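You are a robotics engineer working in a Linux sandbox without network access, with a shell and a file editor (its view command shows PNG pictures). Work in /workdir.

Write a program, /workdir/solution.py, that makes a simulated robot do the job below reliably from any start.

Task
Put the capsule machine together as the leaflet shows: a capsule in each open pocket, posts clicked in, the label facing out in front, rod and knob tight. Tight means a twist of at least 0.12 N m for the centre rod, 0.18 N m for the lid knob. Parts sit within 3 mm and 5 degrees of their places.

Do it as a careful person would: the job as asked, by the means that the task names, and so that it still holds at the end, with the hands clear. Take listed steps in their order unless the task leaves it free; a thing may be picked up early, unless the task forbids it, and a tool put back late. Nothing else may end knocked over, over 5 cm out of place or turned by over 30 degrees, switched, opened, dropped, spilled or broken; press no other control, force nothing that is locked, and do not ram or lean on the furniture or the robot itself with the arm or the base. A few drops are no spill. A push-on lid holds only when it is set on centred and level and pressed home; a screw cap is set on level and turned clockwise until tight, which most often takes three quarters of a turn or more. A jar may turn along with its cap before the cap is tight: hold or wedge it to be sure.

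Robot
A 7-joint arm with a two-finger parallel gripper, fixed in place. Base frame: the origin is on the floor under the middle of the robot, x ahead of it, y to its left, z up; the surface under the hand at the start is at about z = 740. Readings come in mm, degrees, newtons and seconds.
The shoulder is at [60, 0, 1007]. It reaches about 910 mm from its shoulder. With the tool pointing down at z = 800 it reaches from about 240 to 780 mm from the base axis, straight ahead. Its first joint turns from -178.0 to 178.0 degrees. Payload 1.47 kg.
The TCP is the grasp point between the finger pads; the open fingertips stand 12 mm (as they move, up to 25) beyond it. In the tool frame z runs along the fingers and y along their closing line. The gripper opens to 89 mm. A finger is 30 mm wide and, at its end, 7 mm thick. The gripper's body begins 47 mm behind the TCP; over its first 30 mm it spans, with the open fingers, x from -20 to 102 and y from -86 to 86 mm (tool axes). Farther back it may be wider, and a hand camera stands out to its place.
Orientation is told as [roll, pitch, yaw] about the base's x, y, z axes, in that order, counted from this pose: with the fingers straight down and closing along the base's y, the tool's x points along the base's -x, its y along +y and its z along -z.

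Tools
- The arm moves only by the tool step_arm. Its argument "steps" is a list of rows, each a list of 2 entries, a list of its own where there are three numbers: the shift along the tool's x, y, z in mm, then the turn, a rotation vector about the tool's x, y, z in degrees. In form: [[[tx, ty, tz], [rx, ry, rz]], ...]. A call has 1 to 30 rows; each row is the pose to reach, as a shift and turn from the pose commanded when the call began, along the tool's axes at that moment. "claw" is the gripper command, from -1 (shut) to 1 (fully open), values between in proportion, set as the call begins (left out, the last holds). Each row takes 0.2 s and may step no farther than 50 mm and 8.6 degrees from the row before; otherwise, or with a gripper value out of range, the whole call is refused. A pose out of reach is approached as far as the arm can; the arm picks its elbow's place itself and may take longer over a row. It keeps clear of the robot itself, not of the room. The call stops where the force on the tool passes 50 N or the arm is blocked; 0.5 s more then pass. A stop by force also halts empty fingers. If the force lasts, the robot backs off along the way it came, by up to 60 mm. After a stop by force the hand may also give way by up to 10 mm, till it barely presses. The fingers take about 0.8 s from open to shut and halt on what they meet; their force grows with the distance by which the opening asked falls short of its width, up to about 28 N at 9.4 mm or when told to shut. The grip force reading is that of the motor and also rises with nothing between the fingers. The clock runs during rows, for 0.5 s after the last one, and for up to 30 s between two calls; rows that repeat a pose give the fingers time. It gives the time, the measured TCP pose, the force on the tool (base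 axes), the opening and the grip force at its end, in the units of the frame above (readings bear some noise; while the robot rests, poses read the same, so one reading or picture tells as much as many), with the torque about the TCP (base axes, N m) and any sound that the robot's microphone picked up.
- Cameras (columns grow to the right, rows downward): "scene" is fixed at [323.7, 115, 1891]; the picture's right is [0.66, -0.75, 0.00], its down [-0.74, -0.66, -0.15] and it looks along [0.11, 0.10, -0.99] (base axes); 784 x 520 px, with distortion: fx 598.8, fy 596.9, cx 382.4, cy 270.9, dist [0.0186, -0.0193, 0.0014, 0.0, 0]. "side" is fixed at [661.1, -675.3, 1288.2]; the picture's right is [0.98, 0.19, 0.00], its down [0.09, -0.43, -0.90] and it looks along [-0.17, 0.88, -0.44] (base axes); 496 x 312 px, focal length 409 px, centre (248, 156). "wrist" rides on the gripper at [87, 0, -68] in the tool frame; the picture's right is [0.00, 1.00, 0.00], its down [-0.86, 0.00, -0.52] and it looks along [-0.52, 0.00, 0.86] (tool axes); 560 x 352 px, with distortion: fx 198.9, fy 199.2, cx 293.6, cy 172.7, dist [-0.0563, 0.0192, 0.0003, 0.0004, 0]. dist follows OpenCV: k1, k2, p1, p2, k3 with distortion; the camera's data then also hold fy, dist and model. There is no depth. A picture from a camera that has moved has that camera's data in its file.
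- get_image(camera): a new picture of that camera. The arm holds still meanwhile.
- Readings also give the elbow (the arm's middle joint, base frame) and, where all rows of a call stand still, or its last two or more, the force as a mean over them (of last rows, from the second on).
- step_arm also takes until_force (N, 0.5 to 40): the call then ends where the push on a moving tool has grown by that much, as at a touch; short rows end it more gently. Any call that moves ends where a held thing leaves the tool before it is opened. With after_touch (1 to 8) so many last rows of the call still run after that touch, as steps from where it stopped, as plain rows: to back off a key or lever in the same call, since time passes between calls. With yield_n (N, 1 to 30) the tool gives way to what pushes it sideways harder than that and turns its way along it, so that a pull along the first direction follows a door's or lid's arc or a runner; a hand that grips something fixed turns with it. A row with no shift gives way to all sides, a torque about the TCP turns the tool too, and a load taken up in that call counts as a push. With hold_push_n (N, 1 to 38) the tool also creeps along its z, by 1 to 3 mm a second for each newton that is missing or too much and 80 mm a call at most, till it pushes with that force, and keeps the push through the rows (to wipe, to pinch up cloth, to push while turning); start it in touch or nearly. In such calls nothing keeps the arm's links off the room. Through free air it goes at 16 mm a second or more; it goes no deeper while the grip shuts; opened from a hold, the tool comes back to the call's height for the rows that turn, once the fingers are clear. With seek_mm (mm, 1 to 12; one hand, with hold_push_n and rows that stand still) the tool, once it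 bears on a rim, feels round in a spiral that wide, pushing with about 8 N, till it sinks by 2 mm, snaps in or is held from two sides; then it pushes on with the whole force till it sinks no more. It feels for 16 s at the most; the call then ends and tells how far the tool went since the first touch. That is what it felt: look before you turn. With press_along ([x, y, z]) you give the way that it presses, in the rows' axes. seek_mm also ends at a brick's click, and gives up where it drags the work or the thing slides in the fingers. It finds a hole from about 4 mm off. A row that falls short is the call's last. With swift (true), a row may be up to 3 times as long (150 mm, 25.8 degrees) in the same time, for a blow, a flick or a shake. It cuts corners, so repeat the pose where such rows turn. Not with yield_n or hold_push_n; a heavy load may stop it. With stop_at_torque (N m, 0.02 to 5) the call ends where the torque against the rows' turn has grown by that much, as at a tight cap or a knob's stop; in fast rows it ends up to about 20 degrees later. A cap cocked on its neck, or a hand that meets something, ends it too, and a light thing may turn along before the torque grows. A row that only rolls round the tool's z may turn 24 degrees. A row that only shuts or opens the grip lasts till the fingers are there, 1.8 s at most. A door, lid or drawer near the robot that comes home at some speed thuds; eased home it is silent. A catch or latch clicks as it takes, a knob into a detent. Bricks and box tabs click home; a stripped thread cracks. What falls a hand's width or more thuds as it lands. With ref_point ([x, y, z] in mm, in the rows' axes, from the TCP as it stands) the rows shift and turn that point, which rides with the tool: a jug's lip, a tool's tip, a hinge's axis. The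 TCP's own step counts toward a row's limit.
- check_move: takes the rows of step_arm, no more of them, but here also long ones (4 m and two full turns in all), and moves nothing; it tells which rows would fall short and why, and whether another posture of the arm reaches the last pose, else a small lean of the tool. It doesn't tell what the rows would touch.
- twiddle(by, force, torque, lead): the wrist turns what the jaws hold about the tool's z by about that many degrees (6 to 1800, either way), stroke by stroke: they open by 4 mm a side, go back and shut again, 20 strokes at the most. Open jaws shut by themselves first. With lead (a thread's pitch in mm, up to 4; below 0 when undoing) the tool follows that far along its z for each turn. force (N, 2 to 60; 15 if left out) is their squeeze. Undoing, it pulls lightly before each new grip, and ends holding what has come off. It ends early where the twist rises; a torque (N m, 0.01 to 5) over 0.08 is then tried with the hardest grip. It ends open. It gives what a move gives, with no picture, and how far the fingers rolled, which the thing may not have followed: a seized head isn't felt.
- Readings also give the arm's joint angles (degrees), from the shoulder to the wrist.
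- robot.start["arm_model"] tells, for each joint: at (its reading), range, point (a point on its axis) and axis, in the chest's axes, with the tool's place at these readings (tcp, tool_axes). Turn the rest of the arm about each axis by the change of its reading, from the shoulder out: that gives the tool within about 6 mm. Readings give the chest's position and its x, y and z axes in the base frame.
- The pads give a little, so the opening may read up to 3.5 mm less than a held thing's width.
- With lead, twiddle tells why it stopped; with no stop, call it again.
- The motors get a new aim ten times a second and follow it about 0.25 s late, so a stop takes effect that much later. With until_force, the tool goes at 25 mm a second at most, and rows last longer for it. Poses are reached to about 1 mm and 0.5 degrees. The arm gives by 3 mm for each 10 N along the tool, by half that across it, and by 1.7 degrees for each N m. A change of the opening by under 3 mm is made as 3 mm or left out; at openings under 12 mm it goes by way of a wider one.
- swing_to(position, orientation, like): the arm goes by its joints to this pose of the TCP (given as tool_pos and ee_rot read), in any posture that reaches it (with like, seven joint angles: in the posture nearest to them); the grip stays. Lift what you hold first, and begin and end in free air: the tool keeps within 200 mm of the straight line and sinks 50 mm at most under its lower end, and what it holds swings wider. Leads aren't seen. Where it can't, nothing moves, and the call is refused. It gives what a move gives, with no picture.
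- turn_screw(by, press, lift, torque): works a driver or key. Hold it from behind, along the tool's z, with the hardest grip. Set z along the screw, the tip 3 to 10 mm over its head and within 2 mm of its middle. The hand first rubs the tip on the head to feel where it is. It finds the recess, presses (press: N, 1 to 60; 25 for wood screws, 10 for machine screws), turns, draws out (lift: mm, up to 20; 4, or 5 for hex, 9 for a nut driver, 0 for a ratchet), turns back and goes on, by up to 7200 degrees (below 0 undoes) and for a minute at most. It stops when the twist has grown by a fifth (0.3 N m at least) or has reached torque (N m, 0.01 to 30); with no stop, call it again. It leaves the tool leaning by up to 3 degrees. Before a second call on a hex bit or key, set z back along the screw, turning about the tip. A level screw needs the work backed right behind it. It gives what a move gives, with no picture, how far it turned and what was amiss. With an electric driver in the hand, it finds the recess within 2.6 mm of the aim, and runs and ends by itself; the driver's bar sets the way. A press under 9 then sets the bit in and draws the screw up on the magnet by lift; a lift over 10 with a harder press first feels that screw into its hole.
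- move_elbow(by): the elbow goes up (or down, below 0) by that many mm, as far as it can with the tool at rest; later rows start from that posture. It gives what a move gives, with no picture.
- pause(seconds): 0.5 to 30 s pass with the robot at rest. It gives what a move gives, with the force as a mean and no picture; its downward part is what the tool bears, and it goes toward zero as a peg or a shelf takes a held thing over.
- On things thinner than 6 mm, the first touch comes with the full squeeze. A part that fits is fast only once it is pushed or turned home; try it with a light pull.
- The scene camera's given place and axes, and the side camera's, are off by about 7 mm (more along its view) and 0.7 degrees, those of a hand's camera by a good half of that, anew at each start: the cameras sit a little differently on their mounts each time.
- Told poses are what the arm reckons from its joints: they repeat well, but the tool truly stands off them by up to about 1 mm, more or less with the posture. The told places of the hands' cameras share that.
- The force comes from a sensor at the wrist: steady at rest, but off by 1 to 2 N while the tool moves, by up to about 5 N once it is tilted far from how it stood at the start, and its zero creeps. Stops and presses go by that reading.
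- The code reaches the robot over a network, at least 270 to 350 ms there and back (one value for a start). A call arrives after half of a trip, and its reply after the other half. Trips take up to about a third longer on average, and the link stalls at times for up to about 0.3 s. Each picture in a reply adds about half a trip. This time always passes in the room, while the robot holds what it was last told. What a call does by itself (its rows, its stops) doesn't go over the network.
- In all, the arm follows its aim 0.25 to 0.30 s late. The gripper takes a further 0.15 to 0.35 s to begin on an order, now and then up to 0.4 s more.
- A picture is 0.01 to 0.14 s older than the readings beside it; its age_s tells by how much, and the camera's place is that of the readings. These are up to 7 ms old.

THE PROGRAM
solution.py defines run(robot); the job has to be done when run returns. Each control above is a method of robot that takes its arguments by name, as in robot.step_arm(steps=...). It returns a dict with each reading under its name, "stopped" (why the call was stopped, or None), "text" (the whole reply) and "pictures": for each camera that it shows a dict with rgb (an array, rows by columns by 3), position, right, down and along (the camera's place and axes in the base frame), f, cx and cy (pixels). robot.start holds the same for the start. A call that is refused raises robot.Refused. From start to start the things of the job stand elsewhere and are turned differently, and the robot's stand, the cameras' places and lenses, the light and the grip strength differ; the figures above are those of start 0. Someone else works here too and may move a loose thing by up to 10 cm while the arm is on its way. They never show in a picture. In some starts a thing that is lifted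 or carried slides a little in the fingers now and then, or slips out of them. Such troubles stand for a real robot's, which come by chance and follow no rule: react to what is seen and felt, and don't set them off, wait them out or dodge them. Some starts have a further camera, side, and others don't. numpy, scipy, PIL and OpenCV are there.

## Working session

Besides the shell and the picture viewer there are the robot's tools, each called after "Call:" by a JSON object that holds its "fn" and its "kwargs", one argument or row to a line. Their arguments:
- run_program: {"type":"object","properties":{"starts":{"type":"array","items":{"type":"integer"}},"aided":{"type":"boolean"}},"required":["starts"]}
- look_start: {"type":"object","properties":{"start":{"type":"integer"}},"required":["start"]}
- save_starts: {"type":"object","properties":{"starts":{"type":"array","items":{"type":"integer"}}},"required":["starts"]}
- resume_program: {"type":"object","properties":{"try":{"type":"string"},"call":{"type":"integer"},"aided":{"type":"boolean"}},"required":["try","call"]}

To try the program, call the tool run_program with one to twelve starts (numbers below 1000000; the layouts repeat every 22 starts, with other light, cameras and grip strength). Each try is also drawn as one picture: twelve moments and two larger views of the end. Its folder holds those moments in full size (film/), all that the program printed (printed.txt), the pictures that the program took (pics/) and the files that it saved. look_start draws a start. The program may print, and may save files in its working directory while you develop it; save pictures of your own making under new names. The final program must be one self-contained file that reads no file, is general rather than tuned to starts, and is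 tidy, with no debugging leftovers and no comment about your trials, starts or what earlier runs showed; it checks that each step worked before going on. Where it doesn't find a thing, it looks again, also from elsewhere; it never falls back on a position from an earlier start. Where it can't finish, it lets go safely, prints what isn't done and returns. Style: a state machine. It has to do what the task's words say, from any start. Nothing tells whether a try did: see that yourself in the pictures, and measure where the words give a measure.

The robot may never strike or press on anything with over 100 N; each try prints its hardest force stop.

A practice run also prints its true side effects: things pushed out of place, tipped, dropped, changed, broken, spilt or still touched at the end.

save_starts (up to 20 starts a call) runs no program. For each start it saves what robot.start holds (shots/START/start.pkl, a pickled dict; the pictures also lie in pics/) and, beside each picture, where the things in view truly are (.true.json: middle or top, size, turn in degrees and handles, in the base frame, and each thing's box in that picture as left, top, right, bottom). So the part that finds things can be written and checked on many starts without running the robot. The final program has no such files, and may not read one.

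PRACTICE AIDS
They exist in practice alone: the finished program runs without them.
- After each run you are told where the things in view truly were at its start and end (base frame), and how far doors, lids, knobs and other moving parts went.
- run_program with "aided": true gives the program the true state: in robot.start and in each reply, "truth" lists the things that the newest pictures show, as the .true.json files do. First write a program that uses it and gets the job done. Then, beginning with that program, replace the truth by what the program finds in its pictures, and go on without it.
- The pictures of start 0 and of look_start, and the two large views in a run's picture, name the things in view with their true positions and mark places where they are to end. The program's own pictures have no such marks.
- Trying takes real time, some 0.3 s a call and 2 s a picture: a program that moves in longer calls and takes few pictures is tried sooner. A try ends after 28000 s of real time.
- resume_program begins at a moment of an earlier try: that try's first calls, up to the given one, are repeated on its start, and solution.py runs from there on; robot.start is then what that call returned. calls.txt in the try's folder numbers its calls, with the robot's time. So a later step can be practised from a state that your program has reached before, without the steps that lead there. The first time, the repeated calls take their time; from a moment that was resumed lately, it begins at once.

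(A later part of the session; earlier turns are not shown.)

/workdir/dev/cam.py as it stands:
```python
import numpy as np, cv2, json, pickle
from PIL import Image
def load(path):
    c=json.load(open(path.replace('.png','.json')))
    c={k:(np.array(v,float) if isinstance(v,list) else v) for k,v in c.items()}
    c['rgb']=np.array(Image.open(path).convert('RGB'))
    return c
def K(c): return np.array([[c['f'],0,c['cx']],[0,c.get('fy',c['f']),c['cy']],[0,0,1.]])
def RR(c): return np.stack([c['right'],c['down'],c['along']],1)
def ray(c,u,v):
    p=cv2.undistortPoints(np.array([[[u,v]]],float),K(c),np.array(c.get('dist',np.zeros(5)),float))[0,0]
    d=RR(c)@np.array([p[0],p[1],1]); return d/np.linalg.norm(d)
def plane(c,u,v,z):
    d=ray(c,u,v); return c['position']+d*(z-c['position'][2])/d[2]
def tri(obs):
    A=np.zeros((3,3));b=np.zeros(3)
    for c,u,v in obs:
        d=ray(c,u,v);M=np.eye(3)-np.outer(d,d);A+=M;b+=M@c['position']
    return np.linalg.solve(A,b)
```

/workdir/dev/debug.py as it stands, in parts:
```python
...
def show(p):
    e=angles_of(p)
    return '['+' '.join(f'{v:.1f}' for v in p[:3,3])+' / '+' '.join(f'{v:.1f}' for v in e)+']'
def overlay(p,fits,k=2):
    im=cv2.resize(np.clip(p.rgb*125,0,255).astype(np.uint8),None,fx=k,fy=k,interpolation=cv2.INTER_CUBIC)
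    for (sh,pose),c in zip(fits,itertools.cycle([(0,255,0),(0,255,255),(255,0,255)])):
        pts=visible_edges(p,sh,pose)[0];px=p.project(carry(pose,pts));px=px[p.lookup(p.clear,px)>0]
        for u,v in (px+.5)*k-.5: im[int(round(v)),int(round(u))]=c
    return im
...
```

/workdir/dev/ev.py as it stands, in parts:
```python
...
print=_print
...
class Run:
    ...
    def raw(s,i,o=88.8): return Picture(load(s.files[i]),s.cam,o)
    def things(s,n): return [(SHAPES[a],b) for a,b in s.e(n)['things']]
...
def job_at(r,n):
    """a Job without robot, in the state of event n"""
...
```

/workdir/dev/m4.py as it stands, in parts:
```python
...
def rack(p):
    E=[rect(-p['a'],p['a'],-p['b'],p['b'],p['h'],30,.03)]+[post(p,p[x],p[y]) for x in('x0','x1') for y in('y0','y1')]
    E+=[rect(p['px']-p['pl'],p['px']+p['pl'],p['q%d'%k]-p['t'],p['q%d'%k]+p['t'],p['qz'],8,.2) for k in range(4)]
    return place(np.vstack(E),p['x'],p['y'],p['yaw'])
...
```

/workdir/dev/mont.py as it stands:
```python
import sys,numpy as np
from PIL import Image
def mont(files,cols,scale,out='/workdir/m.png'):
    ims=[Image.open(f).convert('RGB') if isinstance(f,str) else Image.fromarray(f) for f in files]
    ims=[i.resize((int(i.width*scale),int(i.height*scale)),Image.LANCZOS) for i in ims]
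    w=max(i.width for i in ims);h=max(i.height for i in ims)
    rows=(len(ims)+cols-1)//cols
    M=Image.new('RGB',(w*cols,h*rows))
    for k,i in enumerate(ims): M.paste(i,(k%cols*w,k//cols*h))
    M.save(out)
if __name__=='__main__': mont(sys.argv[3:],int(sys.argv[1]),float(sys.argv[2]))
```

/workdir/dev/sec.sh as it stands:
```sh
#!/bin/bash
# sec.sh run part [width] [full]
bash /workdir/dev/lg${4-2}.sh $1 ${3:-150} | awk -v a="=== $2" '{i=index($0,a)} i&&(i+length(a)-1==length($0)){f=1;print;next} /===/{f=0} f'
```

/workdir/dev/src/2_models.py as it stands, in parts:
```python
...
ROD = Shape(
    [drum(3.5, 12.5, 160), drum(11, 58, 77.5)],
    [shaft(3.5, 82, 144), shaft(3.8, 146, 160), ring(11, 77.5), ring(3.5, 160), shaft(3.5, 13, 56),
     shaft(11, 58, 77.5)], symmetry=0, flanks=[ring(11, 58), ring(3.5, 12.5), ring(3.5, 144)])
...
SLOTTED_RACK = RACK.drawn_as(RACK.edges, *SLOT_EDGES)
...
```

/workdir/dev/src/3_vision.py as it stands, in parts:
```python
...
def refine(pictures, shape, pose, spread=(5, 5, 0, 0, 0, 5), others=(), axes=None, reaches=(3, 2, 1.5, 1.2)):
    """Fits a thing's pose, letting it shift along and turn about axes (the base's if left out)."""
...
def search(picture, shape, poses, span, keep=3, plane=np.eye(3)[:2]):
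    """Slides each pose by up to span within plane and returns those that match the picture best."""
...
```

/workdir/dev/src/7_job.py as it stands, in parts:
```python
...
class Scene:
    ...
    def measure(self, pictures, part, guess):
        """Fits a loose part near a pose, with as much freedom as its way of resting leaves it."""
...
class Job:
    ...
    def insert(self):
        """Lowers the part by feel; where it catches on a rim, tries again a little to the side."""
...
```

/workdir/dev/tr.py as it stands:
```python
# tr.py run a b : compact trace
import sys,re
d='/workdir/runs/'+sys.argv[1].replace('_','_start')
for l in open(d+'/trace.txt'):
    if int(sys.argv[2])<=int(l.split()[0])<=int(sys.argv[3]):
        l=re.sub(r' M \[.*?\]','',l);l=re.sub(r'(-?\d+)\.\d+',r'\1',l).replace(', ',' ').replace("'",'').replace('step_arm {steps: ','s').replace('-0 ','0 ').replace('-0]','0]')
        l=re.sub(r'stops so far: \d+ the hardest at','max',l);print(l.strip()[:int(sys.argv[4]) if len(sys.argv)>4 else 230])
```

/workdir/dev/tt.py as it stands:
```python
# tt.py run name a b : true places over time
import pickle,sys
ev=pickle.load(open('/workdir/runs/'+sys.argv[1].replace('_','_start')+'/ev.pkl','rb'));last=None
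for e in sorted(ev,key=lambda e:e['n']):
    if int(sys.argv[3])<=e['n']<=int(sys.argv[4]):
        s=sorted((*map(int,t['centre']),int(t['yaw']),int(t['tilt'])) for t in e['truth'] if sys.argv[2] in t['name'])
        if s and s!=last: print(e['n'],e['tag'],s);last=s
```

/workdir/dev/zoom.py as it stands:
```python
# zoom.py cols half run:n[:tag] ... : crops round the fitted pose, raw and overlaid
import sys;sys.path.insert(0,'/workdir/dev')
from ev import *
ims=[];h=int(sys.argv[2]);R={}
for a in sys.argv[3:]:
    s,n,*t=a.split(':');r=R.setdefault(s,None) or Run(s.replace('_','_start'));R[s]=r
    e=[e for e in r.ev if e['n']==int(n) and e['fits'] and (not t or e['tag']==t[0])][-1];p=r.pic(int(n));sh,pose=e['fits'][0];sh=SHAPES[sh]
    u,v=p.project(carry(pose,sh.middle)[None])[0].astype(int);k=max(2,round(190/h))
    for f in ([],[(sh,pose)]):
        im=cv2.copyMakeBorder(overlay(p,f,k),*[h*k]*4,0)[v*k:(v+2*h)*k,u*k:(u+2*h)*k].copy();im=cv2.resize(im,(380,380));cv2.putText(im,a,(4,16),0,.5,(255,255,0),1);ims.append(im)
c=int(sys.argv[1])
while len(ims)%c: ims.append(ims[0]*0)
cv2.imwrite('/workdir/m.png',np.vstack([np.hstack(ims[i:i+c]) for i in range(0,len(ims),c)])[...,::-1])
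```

```bash
cd /workdir; python3 dev/tt.py 033_135 "rack" 0 700; grep -E "rack" runs/033_start135/log.txt | cut -c1-150 | head; python3 dev/tr.py 033_135 351 356 200; python3 - <<'EOF'
import sys;sys.path.insert(0,'/workdir/dev')
from ev import *
r=Run('033_start135')
cp=pickle.load(open(r.d+'/cp351.pkl','rb'));P={p['name']:p for p in cp['parts']};print(show(P['rack']['pose']),show(P['centre rod']['pose']))
import re
pos=[eval(re.search(r'-> t \S+ (\[.*?\]) (\[.*?\])',l)[1]) for l in open(r.d+'/trace.txt') if l.split()[0] in('352','354')]
e=r.e(351);i0=np.linalg.norm(r.pos-e['told'][:3,3],axis=1).argmin()
ps=[r.raw(i0+1),r.raw(i0+2)]
j=job_at(r,351);sc=j.scene
for p in ps: print(refine([p],SLOTTED_RACK,sc.rack.pose,(2,2,0,0,0,1),sc.things(sc.rack),reaches=(5,3,2,1.5,1.2))[1])
rod=[p for p in sc.parts if p.shape is ROD][0]
print(sc.measure(ps[::-1],rod,rod.pose)[1])
cv2.imwrite('m.png',np.vstack([overlay(p,[(SLOTTED_RACK,sc.rack.pose)]) for p in ps])[...,::-1])
EOF
```

```text
6@8 stock rack 0.00 [231.1 542.6 740.0 / 0.0 0.0 43.1] q [(0.71)]
355@918 body q 0.59 rack [0.2 0.5 0.0 / 0.0 0.0 -0.1]
centre rod: the rack is not where it was
408@1094 body q 0.57 rack [0.5 0.5 0.0 / 0.0 0.0 0.1]
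centre rod: the rack is not where it was
672@1729 body q 0.61 rack [0.7 -0.9 0.0 / 0.0 0.0 0.2]
352 swing_to {} -> t 915 [193 441 981] [0 0 178] F [0 0 0] w 88 q [70 -2 3 117 0 65 74]
354 swing_to {} -> t 918 [203 429 980] [0 0 -106] F [0 0 0] w 88 q [68 -3 2 119 0 64 -1]
356 swing_to {} -> t 920 [134 433 1076] [0 33 -99] F [0 0 0] w 88 q [78 -31 1 140 1 37 -1]
[230.1 543.2 740.0 / 0.0 0.0 43.3] [206.2 441.7 748.0 / 0.0 0.0 43.3]
0.6111111111111112
0.6713286713286714
0.6759259259259259
```

View /workdir/m.png

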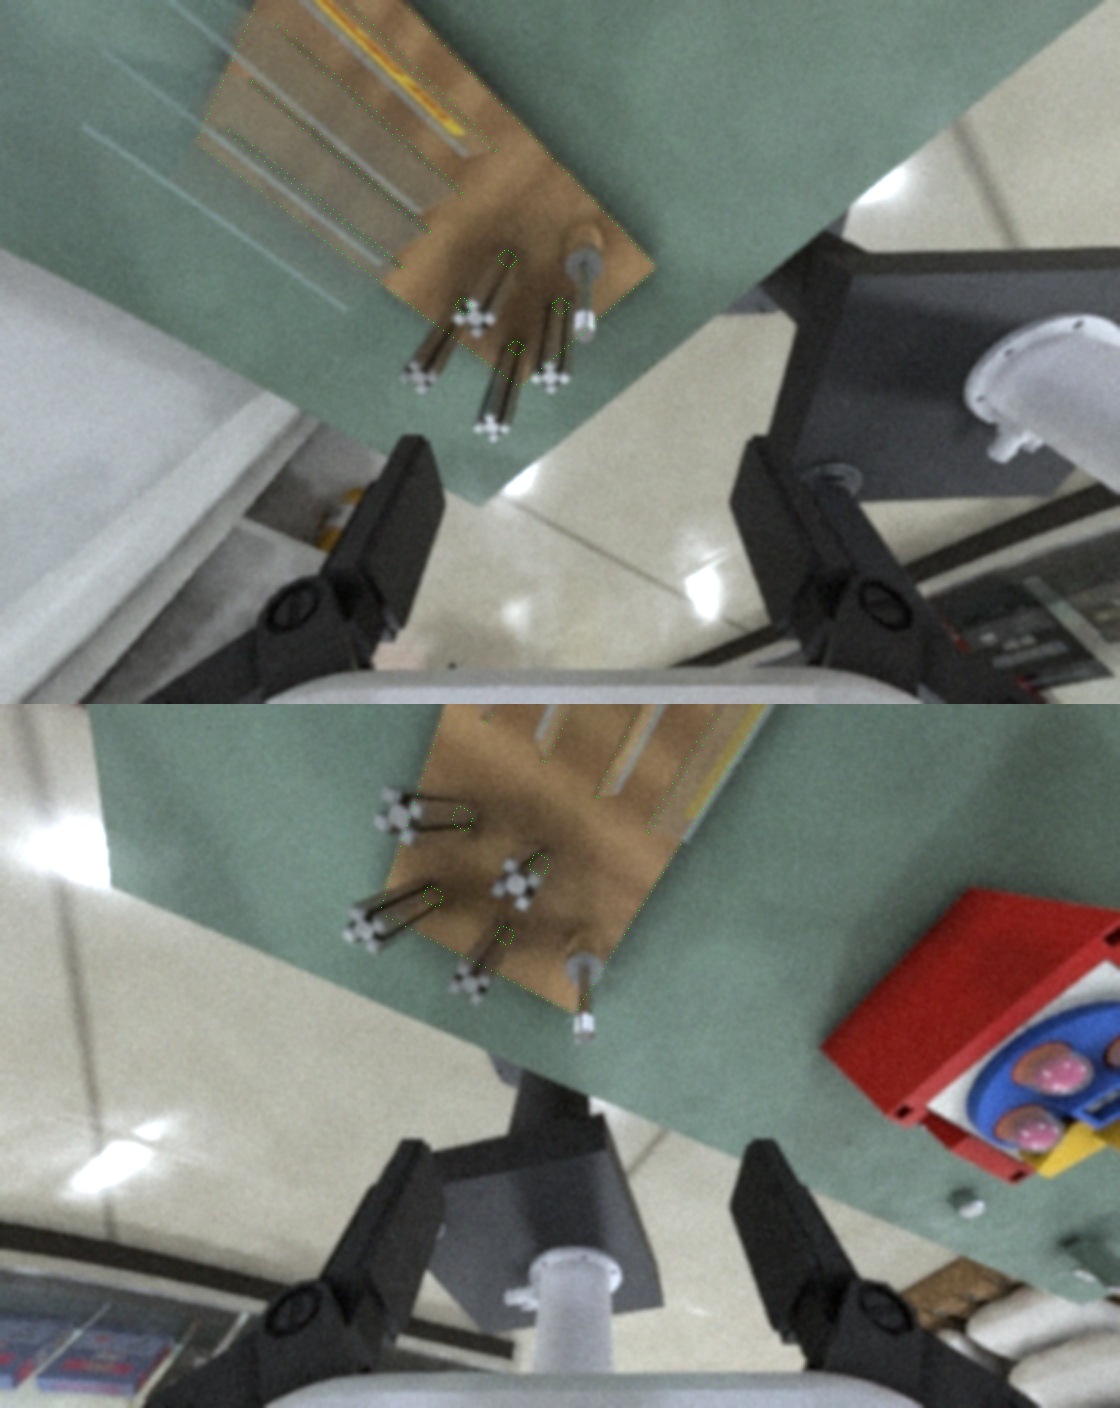

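```bash
cd /workdir; bash dev/sec.sh 033_start134 "brush plate" 170 | head -24;  bash dev/sec.sh 033_start136 "post 1" 170 | head -30; bash dev/sec.sh 033_start132 "coin mech" 170 | head -20; bash dev/sec.sh 033_start132 "coin drawer" 170 | tail -12
```

```text
120@246 === brush plate
120@246 plan grip [2 -.4 50.3 / 0 -20 90] pinch [ 6. 17.] 
124@253 close q .93 change [1.3 .3 1.5 / .1 -.6 .2] at [737.3 285.4 739.4 / -.1 -28 59.8]
124@253 plan grip [2 -.4 50.3 / 0 -20 90] pinch [ 6. 17.] 
130@266 FORCED transit
130@266 grip w 5.9 F [-.5, .3, -.3] miss [-.1  .3  .3]
131@267 lifted F [-.6, .4, -.8]
133@272 DROP up 152 side 83
brush plate: it slipped out of the fingers
144@287 machine q .91 [.2 .2 0 / 0 0 0]
150@299 placed q .53 [3.5 1.7 0 / 0 0 -.2]
150@299 search .99 [725.1 327.7 737.4 / .3 -27.3 28.4]
157@317 confirm .89 [725.2 327.2 736.7 / .4 -27.8 28.4]
157@317 plan grip [2 0 47.6 / 0 -5 180] pinch [ 1. 16.] 
163@329 close q .92 change [.7 .4 1.4 / -.4 -.3 .2] at [725 327.6 738.3 / -.1 -28.1 28.6]
163@329 plan grip [2 0 47.6 / 0 -5 180] pinch [ 1. 16.] 
brush plate: the fingers ran into something
175@348 machine q .92 [-.1 .3 0 / 0 0 -.1]
183@364 search .93 [725.2 327 736.5 / -.1 -27.5 28.7]
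183@364 confirm .93 [725.2 327 736.5 / -.2 -27.6 28.7]
183@364 plan grip [2 0 47.6 / 0 -5 180] pinch [ 1. 16.] 
189@380 close q .90 change [1.2 .6 1.8 / .4 -.4 -.2] at [725.1 327.6 738.7 / .3 -28 28.5]
189@380 plan grip [2 0 47.6 / 0 -5 180] pinch [ 1. 16.] 
brush plate: the fingers ran into something
806@2443 === post 1
806@2443 plan grip [0 0 110.9 / 0 0 0] pinch [ . 12.] 
812@2452 close q .89 change [-.3 .5 0 / 0 0 0] at [382.8 261.3 750 / 0 0 -177.9]
816@2460 grip w 18.1 F [.8, .3, .1] miss [ .2 -.3  .4]
817@2462 lifted F [.5, .1, -1]
819@2467   ! step_arm heard: thud | the held thing left the tool
post 1: it slipped out of the fingers
828@2480 machine q .65 [0 .4 0 / 0 0 .2]
834@2494 placed q .38 [.2 .4 2 / 0 0 -.7]
834@2494 search .17 .85 [458.4 103 753.3 / 92.4 6 -2.1]
834@2494 confirm .78 [458.9 103.5 748.5 / 90 0 -2.1]
834@2494 plan grip [-20.6 0 56.2 / 0 -75 0] pinch [-9. 19.] 
839@2514 close q .80 change [-4.1 -.3 -.3 / .1 1.5 -3.9] at [458.6 103.8 752.6 / -111.4 85.8 156.4]
839@2514 plan grip [-21.2 0 40.7 / 0 -75 0] pinch [ . 22.] 
post 1: the fingers ran into something
851@2536 machine q .80 [-.1 .4 0 / 0 0 .1]
858@2554 search .77 [458.6 103.3 748.5 / 92 90 0]
858@2554 confirm .84 [458.5 103.1 752 / 154 -87.7 -66]
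858@2554 plan grip [-21.2 0 40.7 / 0 -75 0] pinch [ . 22.] 
865@2572 close q .71 change [3.5 .1 .4 / .2 -2 1] at [458.6 102.8 748.5 / 92.2 90 0]
865@2572 plan grip [-20.6 0 56.2 / 0 -75 0] pinch [-9. 19.] 
post 1: the fingers ran into something
878@2595 machine q .75 [-.1 .5 0 / 0 0 .1]
885@2610 placed q .36 [.2 -.2 2 / 0 0 0]
885@2610 search .80 [458.8 103.2 748.5 / 92.1 90 0]
885@2610 confirm .81 [458.8 103.2 748.5 / 92.2 90 0]
885@2610 plan grip [-20.6 0 56.2 / 0 -75 0] pinch [-9. 19.] 
890@2624 close q .82 change [-3.7 -.3 -.4 / .1 1.5 -3.7] at [458.5 103.6 752.2 / -112.2 86 155.5]
890@2624 plan grip [-21.2 0 40.7 / 0 -75 0] pinch [ . 22.] 
post 1: the fingers ran into something
coin drawer: what looked like it is something else
178@563 machine q .88 [-.2 -.4 0 / 0 0 0]
184@577 placed q .38 [-.6 -.6 0 / 0 0 -.4]
184@577 search .21 .46 .34 [303 149.6 759.2 / 44.5 -90 0]
191@619 confirm .13 [240.9 90.8 759.2 / -49.1 90 0]
coin drawer: what looked like it is something else
197@630 machine q .86 [.1 .1 0 / 0 0 .1]
203@643 placed q .39 [.9 .4 0 / 0 0 .5]
203@643 search .24 .28 .42 [540.4 53.2 789.8 / 94.3 -4.3 -144.3]
209@680 confirm .37 [549.9 60.6 788.4 / 93.3 -4.8 -132.9]
coin drawer: what looked like it is something else
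209@680 SKIPPED coin drawer
```

```bash
cd /workdir; python3 dev/tr.py 033_134 163 168 200; python3 dev/tr.py 033_136 839 843 200; python3 dev/tr.py 033_136 866 869 200; python3 dev/zoom.py 4 110 033_134:163 033_134:161 033_136:839 033_136:834:confirm; grep -n "^POST =" -A8 dev/src/2_models.py;  grep -n "^BRUSH =" -A6 dev/src/2_models.py; python3 dev/tt.py 033_136 "post" 834 900
```

```text
164 s(1 [[0 0 0] [0 0 0]]) claw: 0} -> t 332 [677 300 842] [0 19 -151] F [0 0 0] w 48 q [19 37 7 92 -6 30 1] mean force: [0 0 0]
165 s(2 [[9 -1 41] [0 3 0]])} -> t 333 [697 312 806] [0 23 -151] F [0 1 0] w 48 q [20 44 6 89 -7 23 2]
166 s(7 [[0 0 27] [0 0 0]]) until_force: 6} -> t 335 [705 316 786] [0 22 -151] F [0 1 0] w 48 q [20 48 6 85 -7 23 2] stopped in row 7: TOUCH
167 s(1 [[0 0 0] [0 0 0]]) claw: 0} -> t 337 [705 316 786] [0 23 -151] F [0 0 0] w 55 q [20 48 6 86 -7 23 2] mean force: [0 0 0]
168 s(4 [[7 0 -63] [0 0 0]])} -> t 339 [689 308 847] [0 23 -151] F [0 0 0] w 55 q [19 38 7 91 -7 27 1]
840 s(1 [[0 0 0] [0 0 0]]) claw: -0} -> t 2517 [453 31 834] [0 0 -107] F [0 0 0] w 32 q [7 -1 -3 143 0 38 -68] mean force: [0 0 0]
841 s(4 [[23 0 33] [5 15 -14]])} -> t 2519 [460 53 801] [-4 16 -93] F [0 0 0] w 32 q [4 7 -3 139 27 39 -107]
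842 s(8 [[0 0 30] [0 0 0]]) until_force: 6} -> t 2521 [458 60 777] [-3 16 -93] F [0 0 0] w 32 q [5 10 -2 139 30 35 -109] stopped in row 8: TOUCH
843 s(1 [[0 0 0] [0 0 0]]) claw: -0} -> t 2523 [458 60 777] [-3 16 -93] F [0 0 0] w 39 q [5 10 -2 139 30 35 -109] mean force: [0 0 0]
866 s(1 [[0 0 0] [0 0 0]]) claw: -0} -> t 2575 [456 54 837] [0 0 -92] F [0 0 0] w 31 q [11 0 -3 141 0 39 -80] mean force: [0 0 0]
867 s(3 [[-16 0 39] [0 15 0]])} -> t 2577 [456 38 797] [0 15 -92] F [0 0 0] w 31 q [6 5 -6 143 28 34 -111]
868 s(8 [[0 0 29] [0 0 0]]) until_force: 6} -> t 2579 [456 44 775] [0 14 -92] F [0 0 2] w 31 q [6 9 -4 143 31 30 -113] stopped in row 8: TOUCH
869 s(1 [[0 0 0] [0 0 0]]) claw: -0} -> t 2581 [456 44 775] [0 14 -92] F [0 0 0] w 38 q [6 9 -4 143 31 30 -113] mean force: [0 0 0]
202:POST = Shape(
203-    [box(8.5, 8.5, 12, 112), box(5, 5, 0, 12)],
204-    [outline(oblong(2.3, 2.3, *c), 112) for c in oblong(5.8, 5.8)], symmetry=4,
205-    flanks=[uprights([*oblong(9, 9), *oblong(9, 2), *oblong(2, 9)], 14, 106, 8),
206-            outline(oblong(9, 9), 11, 2), uprights(oblong(5, 5), 0, 12), outline(oblong(4.5, 4.5), 0)])
207-PANE = Shape(
208-    [box(66, 1.5, 0, 99)],
209-    [outline(oblong(66, 1.55), 99, 4), uprights([(-66, 0), (66, 0)], 20, 99, 6)], symmetry=2,
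210-    flanks=[outline(oblong(66, 1.55), 0, 4), uprights([(-66, 0), (66, 0)], 0, 99, 3)], opaque=0)
183:BRUSH = Shape(
184-    [*[box(7.3 + 2.32 * k, 57 - 7.4 * k, 16, 19.4, x=11.7 - 2.32 * k) for k in range(6)],
185-     box(3, 17.7, 16, 38, x=2), drum(6.5, 0, 19, 12, 50), drum(6.5, 0, 19, 12, -50)],
186-    [plate(outline(BRUSH_PLATE, 19.4), 3.5), outline(oblong(3, 17.7, x=2), 38, 2),
187-     uprights(oblong(3, 17.7, x=2), 21, 38, 4), shaft(6.5, 0, 15, 12, 50), shaft(6.5, 0, 15, 12, -50)],
188-    {"yellow": [outline([(16, -53), (16, 53), (6, 53), (-15, 19), (-15, -19), (6, -53)], 19.4, 8),
189-                line((2, -16, 37), (2, 16, 37), pitch=5)]})
834 placed [(435, 319, 806, -88, 0), (437, 264, 806, -88, 0)]
```

View /workdir/m.png

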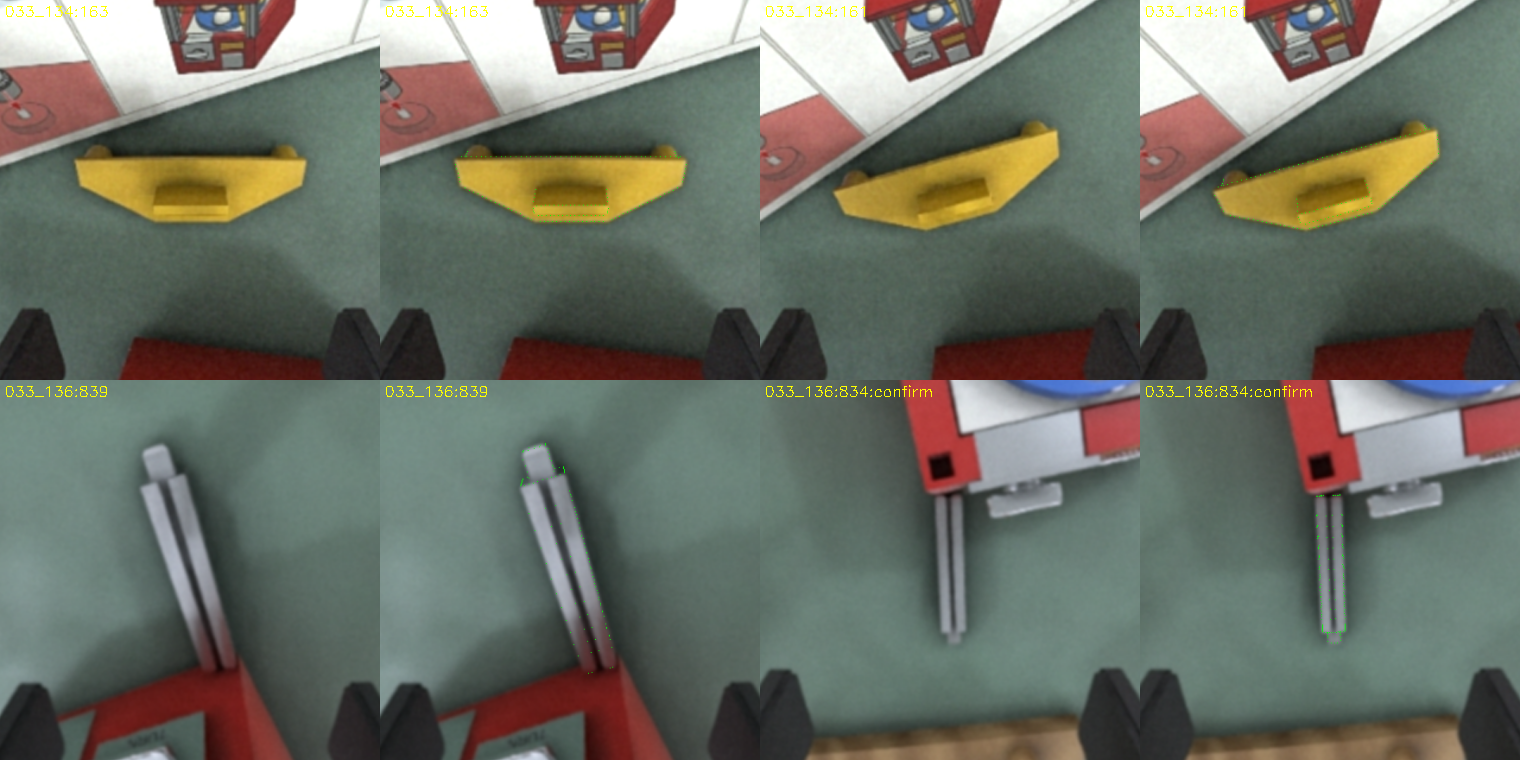

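```bash
cd /workdir; grep -n -m3 -B8 "no free way" runs/033_start132/log.txt | grep -v SETBACK | cut -c1-170 | head -30; for r in 136 141; do echo == $r; grep -n -m2 -B5 "no free way" runs/033_start$r/log.txt | grep -v SETBACK| cut -c1-170; grep -c "no free way" runs/033_start$r/log.txt; done; echo == 140;  bash dev/sec.sh 033_start140 "deck plate" 170 | head -40
```

```text
118-247@782 search 0.47 0.73 0.55 [484.4 206.8 850.8 / -102.3 27.2 18.1]
119-247@782 confirm 0.73 [484.5 207.2 852.1 / -104.0 27.3 17.9]
120-247@782 plan grip [-0.0 -23.1 38.5 / 0.0 75.0 -90.0] pinch [ 0. 14.] [6.5 574.8 740.0 / 0.0 0.0 -45.0]
121-251@819 close q 0.66 change [0.9 1.0 -0.2 / 0.5 -0.4 -1.7] at [485.0 206.9 851.0 / -103.2 25.8 18.8]
122-251@819 plan grip [-0.0 -23.1 38.5 / 0.0 75.0 -90.0] pinch [ 0. 14.] [6.5 574.8 740.0 / 0.0 0.0 -45.0]
123-256@834 grip w 60.4 F [0.5, -2.5, 5.1] miss [ 2.9 -0.3  1. ]
124-257@835 lifted F [-0.6, 0.5, -3.0]
126:coin mechanism: there is no free way for the arm
128:coin mechanism: there is no free way for the arm
130:coin mechanism: there is no free way for the arm
== 136
563-1415@3839 machine q 0.55 [0.3 -0.4 0.0 / 0.0 0.0 -0.3]
564-1425@3866 search 0.64 0.64 0.15 [387.4 -200.9 740.0 / 0.0 0.0 95.1]
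565-1425@3866 confirm 0.67 [380.4 -195.0 751.0 / -0.0 80.0 -50.0]
566-1425@3866 slide 7 of 7 opening 0 to [375.0 -264.8 751.0 / -0.0 80.0 -50.0]
568:lid knob: there is no free way for the arm
--
596-1572@4428 search 0.42 0.29 0.20 [753.2 576.6 740.0 / 0.0 0.0 -0.0]
597-1580@4477 confirm 0.46 [756.0 564.6 751.0 / 0.0 80.0 180.0]
599-lid knob: there is no way to grip it
601:lid knob: there is no free way for the arm
2
== 141
100-183@580 close q 0.70 change [0.0 -0.0 0.3 / 0.2 -0.3 0.1] at [454.1 -210.1 771.8 / 90.4 58.1 -98.1]
101-183@580 plan grip [-9.6 2.0 67.5 / 0.0 -55.0 0.0] pinch [ 6. 16.] 
102-189@595 grip w 28.3 F [-0.1, -0.6, -0.2] miss [-0.5 -0.3  0.4]
103-190@597 lifted F [0.0, -0.4, -2.9]
105:coin mechanism: there is no free way for the arm
1
== 140
330@1134 === deck plate
330@1134 plan grip [0 0 33 / 0 0 0] pinch [ . 15.] 
332@1140 close q 1.00 change [.8 -.2 0 / 0 0 0] at [430.6 461.6 740 / 0 0 -144.8]
336@1148 FORCED rise
336@1148 grip w 20 F [.5, .3, .4] miss [-.1 -.2  .4]
337@1149 lifted F [0, -.1, -.9]
338@1151 DROP up 119 side 0
339@1152   ! step_arm heard: thud
deck plate: it slipped out of the fingers
349@1166 machine q .91 [-.1 -.3 0 / 0 0 .1]
355@1179 search 1.00 [430.6 461.1 740 / 0 0 -145.9]
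355@1179 confirm 1.00 [430.6 461.1 740 / 0 0 -145.9]
355@1179 plan grip [0 0 33 / 0 0 0] pinch [ . 15.] 
357@1188 close q 1.00 change [.5 .1 0 / 0 0 0] at [430.3 460.8 740 / 0 0 -145.9]
361@1196 grip w 20 F [-.1, .1, -.1] miss [-.2  .4 -.1]
362@1197 lifted F [-.1, .1, -.9]
deck plate: the arm was stopped as it came down: 
deck plate: the arm was stopped as it rose: 
371@1221 inhand q .65 [0 -.2 .1 / -.1 -2.2 .3] slid q .76 [-.1 -.4 .6 / -.2 -3.3 .1] w 20.0
373@1229 sunk [0 -.4 .4 / -.1 .3 0] F [.1, 0, -.7]
deck plate: it was put down for a new grip
382@1242 machine q .89 [0 -.1 0 / 0 0 0]
389@1256 search 1.00 [56 652.7 740 / 0 0 -90.3]
389@1256 confirm 1.00 [56 652.7 740 / 0 0 -90.3]
389@1256 plan grip [0 0 33 / 0 0 0] pinch [ . 15.] 
391@1264 close q 1.00 change [.3 -.1 0 / 0 0 0] at [55.9 652.4 740 / 0 0 -90.2]
395@1272 grip w 20 F [.4, -.3, .2] miss [-.2 -.1 -.5]
396@1273 lifted F [.1, -.1, -1.2]
deck plate: the arm was stopped as it came down: 
deck plate: the arm was stopped as it rose: 
405@1299 inhand q .56 [.4 .2 -.1 / -.1 -1.1 .2] slid q .79 [.1 -.4 .6 / -.2 -3.8 .1] w 20.0
407@1306 sunk [.2 -.2 .5 / -.1 -.1 0] F [.1, -.1, -.6]
deck plate: it was put down for a new grip
416@1318 machine q .89 [-.3 0 0 / 0 0 0]
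423@1333 search 1.00 [55.8 652.7 740 / 0 0 -90.2]
423@1333 confirm 1.00 [55.8 652.7 740 / 0 0 -90.2]
423@1333 plan grip [0 0 33 / 0 0 0] pinch [ . 15.] 
425@1340 close q 1.00 change [.2 .2 0 / 0 0 0] at [55.9 652.5 740 / 0 0 -90.2]
429@1348 grip w 20 F [.1, -.2, 0] miss [ .4 -.2 -.2]
430@1350 lifted F [.2, -.3, -.9]
```

```bash
cd /workdir; python3 dev/tr.py 033_140 362 370 260; echo; python3 dev/tr.py 033_132 255 268 260; grep -c "no free way" runs/033_start132/log.txt; echo; python3 dev/tr.py 033_141 189 196 230; sed -n 104,112p runs/033_start141/log.txt | cut -c1-150
```

```text
362 s(3 [[0 0 -25] [0 0 0]])} -> t 1197 [429 460 798] [0 0 -146] F [0 0 0] w 20 q [51 34 0 97 0 47 17]
363 s(4 [[0 0 -125] [0 0 0]])} -> t 1199 [429 460 922] [0 0 -146] F [0 0 -1] w 20 q [50 25 1 90 0 64 17]
364 s(10 [[3 215 0] [0 0 -13]])} -> t 1202 [553 284 923] [0 0 -132] F [0 0 0] w 20 q [31 21 -2 96 0 62 -18]
365 s(2 [[0 0 34] [0 0 0]]) until_force: 15} -> t 1204 [555 285 897] [0 0 -132] F [-2 0 12] w 20 q [31 23 -1 98 1 58 -18]
366 s(1 [[-1 0 8] [0 0 0]])} -> t 1205 [555 286 896] [0 0 -132] F [0 -1 21] w 20 q [31 23 -1 98 1 58 -18]
367 s(1 [[0 0 -17] [0 0 0]])} -> t 1206 [551 284 896] [0 0 -132] F [0 0 0] w 20 q [31 22 -1 99 0 58 -17]
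368 s(1 [[0 0 -30] [0 0 0]])} -> t 1208 [552 284 926] [0 0 -132] F [0 0 -1] w 20 q [31 20 -1 96 0 62 -17]
369 s(26 [[-61 -614 -6] [0 0 -42]])} -> t 1215 [56 651 929] [0 0 -90] F [0 0 -1] w 20 q [79 39 17 68 -11 72 6]
370 s(5 [[0 0 125] [0 0 0]]) until_force: 15} -> t 1221 [56 652 803] [0 0 -90] F [0 0 -1] w 20 q [80 46 14 77 -12 56 6]

255 s(9 [[0 0 35] [0 0 0]]) until_force: 6} -> t 831 [477 249 863] [-28 -25 -58] F [0 0 0] w 74 q [39 35 0 85 -17 92 -70]
256 s(1 [[0 0 0] [0 0 0]]) claw: -1} -> t 833 [478 247 865] [-28 -25 -58] F [0 -2 5] w 60 q [39 35 0 85 -17 92 -70] mean force: [0 -1 2]
257 s(3 [[-10 -10 -19] [0 0 0]])} -> t 835 [476 249 888] [-28 -25 -58] F [0 0 -3] w 60 q [39 34 0 84 -17 95 -71]
258 s(4 [[-34 -34 -63] [0 0 0]])} -> t 837 [477 249 967] [-28 -25 -58] F [0 0 -3] w 60 q [39 31 0 76 -18 105 -74]
259 s(4 [[-34 -34 -63] [0 0 0]])} -> t 839 [477 248 1048] [-28 -25 -58] F [0 0 -3] w 60 q [40 31 0 62 -19 118 -78]
260 s(4 [[-33 -43 -58] [0 0 0]])} -> t 842 [468 244 1129] [-28 -25 -58] F [0 0 -2] w 60 q [42 37 0 39 -23 134 -85]
261 s(30 [[533 -127 59] [-76 86 65]])} -> t 850 [92 583 910] [57 67 -93] F [0 0 -2] w 60 q [109 29 0 112 -88 76 121]
262 s(4 [[-63 -45 -90] [18 0 14]])} -> t 852 [-10 556 855] [0 74 -135] F [0 0 -2] w 60 q [106 28 12 122 -100 73 148]
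263 s(2 [[-48 0 12] [0 0 0]]) until_force: 15} -> t 855 [-11 557 805] [0 74 -134] F [0 0 -2] w 60 q [105 36 14 119 -103 76 153]
265 s(2 [[-1 0 0] [0 0 0]])} -> t 857 [-9 556 803] [0 74 -134] F [0 0 -2] w 60 q [105 36 14 119 -103 76 153]
266 s(17 [[-36 0 9] [0 0 0]]) until_force: 4} -> t 861 [-10 557 777] [0 75 -135] F [0 1 0] w 60 q [105 41 14 117 -104 77 155] stopped in row 16: TOUCH
267 s(1 [[0 0 0] [0 0 0]]) claw: 0} -> t 863 [-10 557 777] [0 75 -135] F [0 0 0] w 66 q [105 41 14 117 -104 77 155] mean force: [0 0 0]
268 s(4 [[19 0 -48] [0 0 0]])} -> t 864 [-39 526 808] [0 74 -135] F [0 0 0] w 66 q [104 36 21 122 -100 82 154]
19

189 s(1 [[0 0 0] [0 0 0]]) claw: -1} -> t 595 [388 -196 781] [37 29 -168] F [0 0 0] w 28 q [-18 1 -9 157 -151 26 119] mean force: [0 0 0]
190 s(3 [[12 13 -17] [0 0 0]])} -> t 596 [387 -196 805] [37 29 -168] F [0 0 -2] w 28 q [-19 -3 -10 158 -147 22 112]
191 s(4 [[39 42 -55] [0 0 0]])} -> t 599 [387 -196 886] [37 29 -168] F [0 0 -2] w 28 q [-30 -21 -6 160 -121 9 79]
192 s(3 [[61 59 -55] [0 0 0]])} -> t 601 [404 -207 985] [37 29 -168] F [0 0 -2] w 28 q [-26 -36 -7 162 -58 14 15]
193 s(22 [[69 -116 -39] [5 -36 -103]])} -> t 606 [459 -76 985] [0 -54 -85] F [0 0 -2] w 28 q [1 -7 14 134 -53 76 -54]
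194 s(3 [[51 0 35] [0 0 0]]) until_force: 15} -> t 610 [459 -76 923] [0 -54 -85] F [0 0 -2] w 28 q [0 -1 14 136 -57 71 -45]
196 s(3 [[2 0 0] [0 -3 0]])} -> t 612 [459 -75 921] [0 -58 -85] F [0 0 -2] w 28 q [1 1 15 136 -60 75 -42]
191@600 SETBACK
coin mechanism: there is no free way for the arm
195@610 inhand q 0.86 [-0.1 0.2 -0.2 / 0.0 0.5 -0.0] slid q 0.87 [0.1 -0.0 -1.2 / -0.0 3.6 0.0] w 28.3
195@610 body q 0.91 machine body [-0.4 -0.2 0.0 / 0.0 0.0 -0.1]
197@617 sunk [0.3 0.7 49.2 / 0.1 -0.2 -0.1] F [-0.2, 0.0, 0.2] M [0.03, 0.08, 0.04]
199@620 sunk [0.8 0.1 49.2 / -0.1 -0.1 -0.1] F [-0.4, -0.2, -0.1] M [0.01, 0.04, 0.04]
202@628 sunk [0.7 -0.1 -1.5 / 0.0 -0.2 0.2] F [3.4, -1.0, -2.2] M [0.02, -0.16, 0.15]
206@634 body q 0.85 machine body [0.4 0.5 0.0 / 0.0 0.0 0.4]
206@634 placed q 0.81 [-0.8 -0.7 0.0 / 0.0 0.0 -0.3]
```

```bash
cd /workdir; sed -n 131,175p runs/033_start132/log.txt | grep -v SETBACK | cut -c1-170; python3 dev/tr.py 033_132 268 290 200; cat dev/why.py
```

```text
264@855 inhand q 0.51 [0.6 -0.7 -0.6 / 0.1 -0.2 0.1] slid q 0.51 [0.0 -0.8 -1.5 / 0.1 -0.0 0.1] w 60.4
266@862 sunk [0.0 0.6 -0.0 / -0.0 -0.0 0.2] F [-0.1, 1.0, -0.3] M [-0.07, 0.05, -0.07]
coin mechanism: it was put down for a new grip
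coin mechanism: there is no free way for the arm
coin mechanism: there is no free way for the arm
coin mechanism: there is no free way for the arm
coin mechanism: there is no free way for the arm
coin mechanism: there is no free way for the arm
274@878 SKIPPED coin mechanism
274@878 === deck plate
274@878 plan grip [0.0 -0.0 33.0 / 0.0 -0.0 180.0] pinch [ 0. 15.] 
deck plate: there is no free way for the arm
deck plate: there is no free way for the arm
deck plate: there is no free way for the arm
deck plate: there is no free way for the arm
deck plate: there is no free way for the arm
deck plate: there is no free way for the arm
deck plate: there is no free way for the arm
deck plate: there is no free way for the arm
deck plate: there is no free way for the arm
deck plate: there is no free way for the arm
deck plate: there is no free way for the arm
Not done: deck plate, capsule wheel, brush plate, capsule 1, capsule 2, capsule 3, centre rod, post 1, post 2, post 3, post 4, front pane, plain pane 1, plain pane 2, pla
END calls 286 clock 897 cpu 355
268 s(4 [[19 0 -48] [0 0 0]])} -> t 864 [-39 526 808] [0 74 -135] F [0 0 0] w 66 q [104 36 21 122 -100 82 154]
269 s(1 [[0 0 0] [0 0 0]]) claw: 1} -> t 866 [-39 527 808] [0 75 -135] F [0 0 0] w 88 q [104 36 21 122 -100 82 154] mean force: [0 0 0]
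270 s(4 [[77 0 -20] [0 0 0]])} -> t 868 [-39 526 888] [0 74 -135] F [0 0 0] w 88 q [101 23 24 125 -96 79 145]
271 s(4 [[77 0 -20] [0 0 0]])} -> t 871 [-39 526 968] [0 74 -135] F [0 0 0] w 88 q [75 17 51 126 -94 82 135]
272 s(4 [[77 0 -20] [0 0 0]])} -> t 873 [-39 527 1048] [0 74 -135] F [0 0 0] w 88 q [47 15 82 123 -93 85 124]
273 s(4 [[77 0 -20] [0 0 0]])} -> t 876 [-40 527 1127] [0 75 -135] F [0 0 0] w 88 q [27 14 104 118 -90 87 114]
274 s(3 [[59 0 -15] [0 0 0]])} -> t 878 [-39 527 1189] [0 74 -135] F [0 0 0] w 88 q [23 17 111 112 -91 91 106]
275 s(1 [[0 0 0] [0 0 0]])} -> t 880 [-39 527 1189] [0 74 -135] F [0 0 0] w 88 q [23 17 111 112 -90 91 106] mean force: [0 0 0]
276 s(1 [[0 0 0] [0 0 0]])} -> t 881 [-39 527 1189] [0 74 -135] F [0 0 0] w 88 q [23 17 111 112 -90 91 106] mean force: [0 0 0]
277 s(1 [[0 0 0] [0 0 0]])} -> t 883 [-39 527 1189] [0 74 -135] F [0 0 0] w 88 q [23 17 111 112 -90 91 106] mean force: [0 0 0]
278 s(1 [[0 0 0] [0 0 0]])} -> t 884 [-39 527 1189] [0 74 -135] F [0 0 0] w 88 q [23 17 111 112 -90 91 106] mean force: [0 0 0]
279 s(1 [[0 0 0] [0 0 0]])} -> t 886 [-39 527 1189] [0 74 -135] F [0 0 0] w 88 q [23 17 111 112 -90 91 106] mean force: [0 0 0]
280 s(1 [[0 0 0] [0 0 0]])} -> t 887 [-39 527 1189] [0 74 -135] F [0 0 0] w 88 q [23 17 111 112 -90 91 106] mean force: [0 0 0]
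281 s(1 [[0 0 0] [0 0 0]])} -> t 889 [-39 527 1189] [0 74 -135] F [0 0 0] w 88 q [23 17 111 112 -90 91 106] mean force: [0 0 0]
282 s(1 [[0 0 0] [0 0 0]])} -> t 890 [-39 527 1189] [0 74 -135] F [0 0 0] w 88 q [23 17 111 112 -90 91 106] mean force: [0 0 0]
283 s(1 [[0 0 0] [0 0 0]])} -> t 892 [-39 527 1189] [0 74 -135] F [0 0 0] w 88 q [23 17 111 112 -90 91 106] mean force: [0 0 0]
284 s(1 [[0 0 0] [0 0 0]])} -> t 893 [-39 527 1189] [0 74 -135] F [0 0 0] w 88 q [23 17 111 112 -90 91 106] mean force: [0 0 0]
285 s(1 [[0 0 0] [0 0 0]])} -> t 895 [-39 527 1189] [0 74 -135] F [0 0 0] w 88 q [23 17 111 112 -90 91 106] mean force: [0 0 0]
286 s(1 [[0 0 0] [0 0 0]])} -> t 896 [-39 527 1189] [0 74 -135] F [0 0 0] w 88 q [23 17 111 112 -90 91 106] mean force: [0 0 0]
# why.py run n : what stands in the way of the best grips
import sys;sys.path.insert(0,'/workdir/dev')
from ev import *
r=Run(sys.argv[1].replace('_','_start'));n=int(sys.argv[2]);j=job_at(r,n);p=j.part;p.pose=r.e(n)['fits'][0][1];K=j.arm.kinematics
for nm,poses in(('src',look_alikes(p.pose,p.symmetry)),('dst',look_alikes(j.scene.place_of(p),p.symmetry))):
  for pose in poses[:4]:
    g=grips(p.shape)[0];t=pose@g.tool;q,m=K.solve([t])
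    print(nm,show(pose),m,[(o.name,round(d,1)) for o in j.scene.everything if o is not p and o.pose is not None for d in [distance_to(carry(t,hand(g.wide).skin),[(o.shape,j.scene.body.pose@o.seat if o.seated else o.pose)]).min()] if d<6])
print([(o.name,show(o.pose)) for o in j.scene.parts if o.shape is p.shape and o.pose is not None]);print(j.plan(grips(p.shape)))
```

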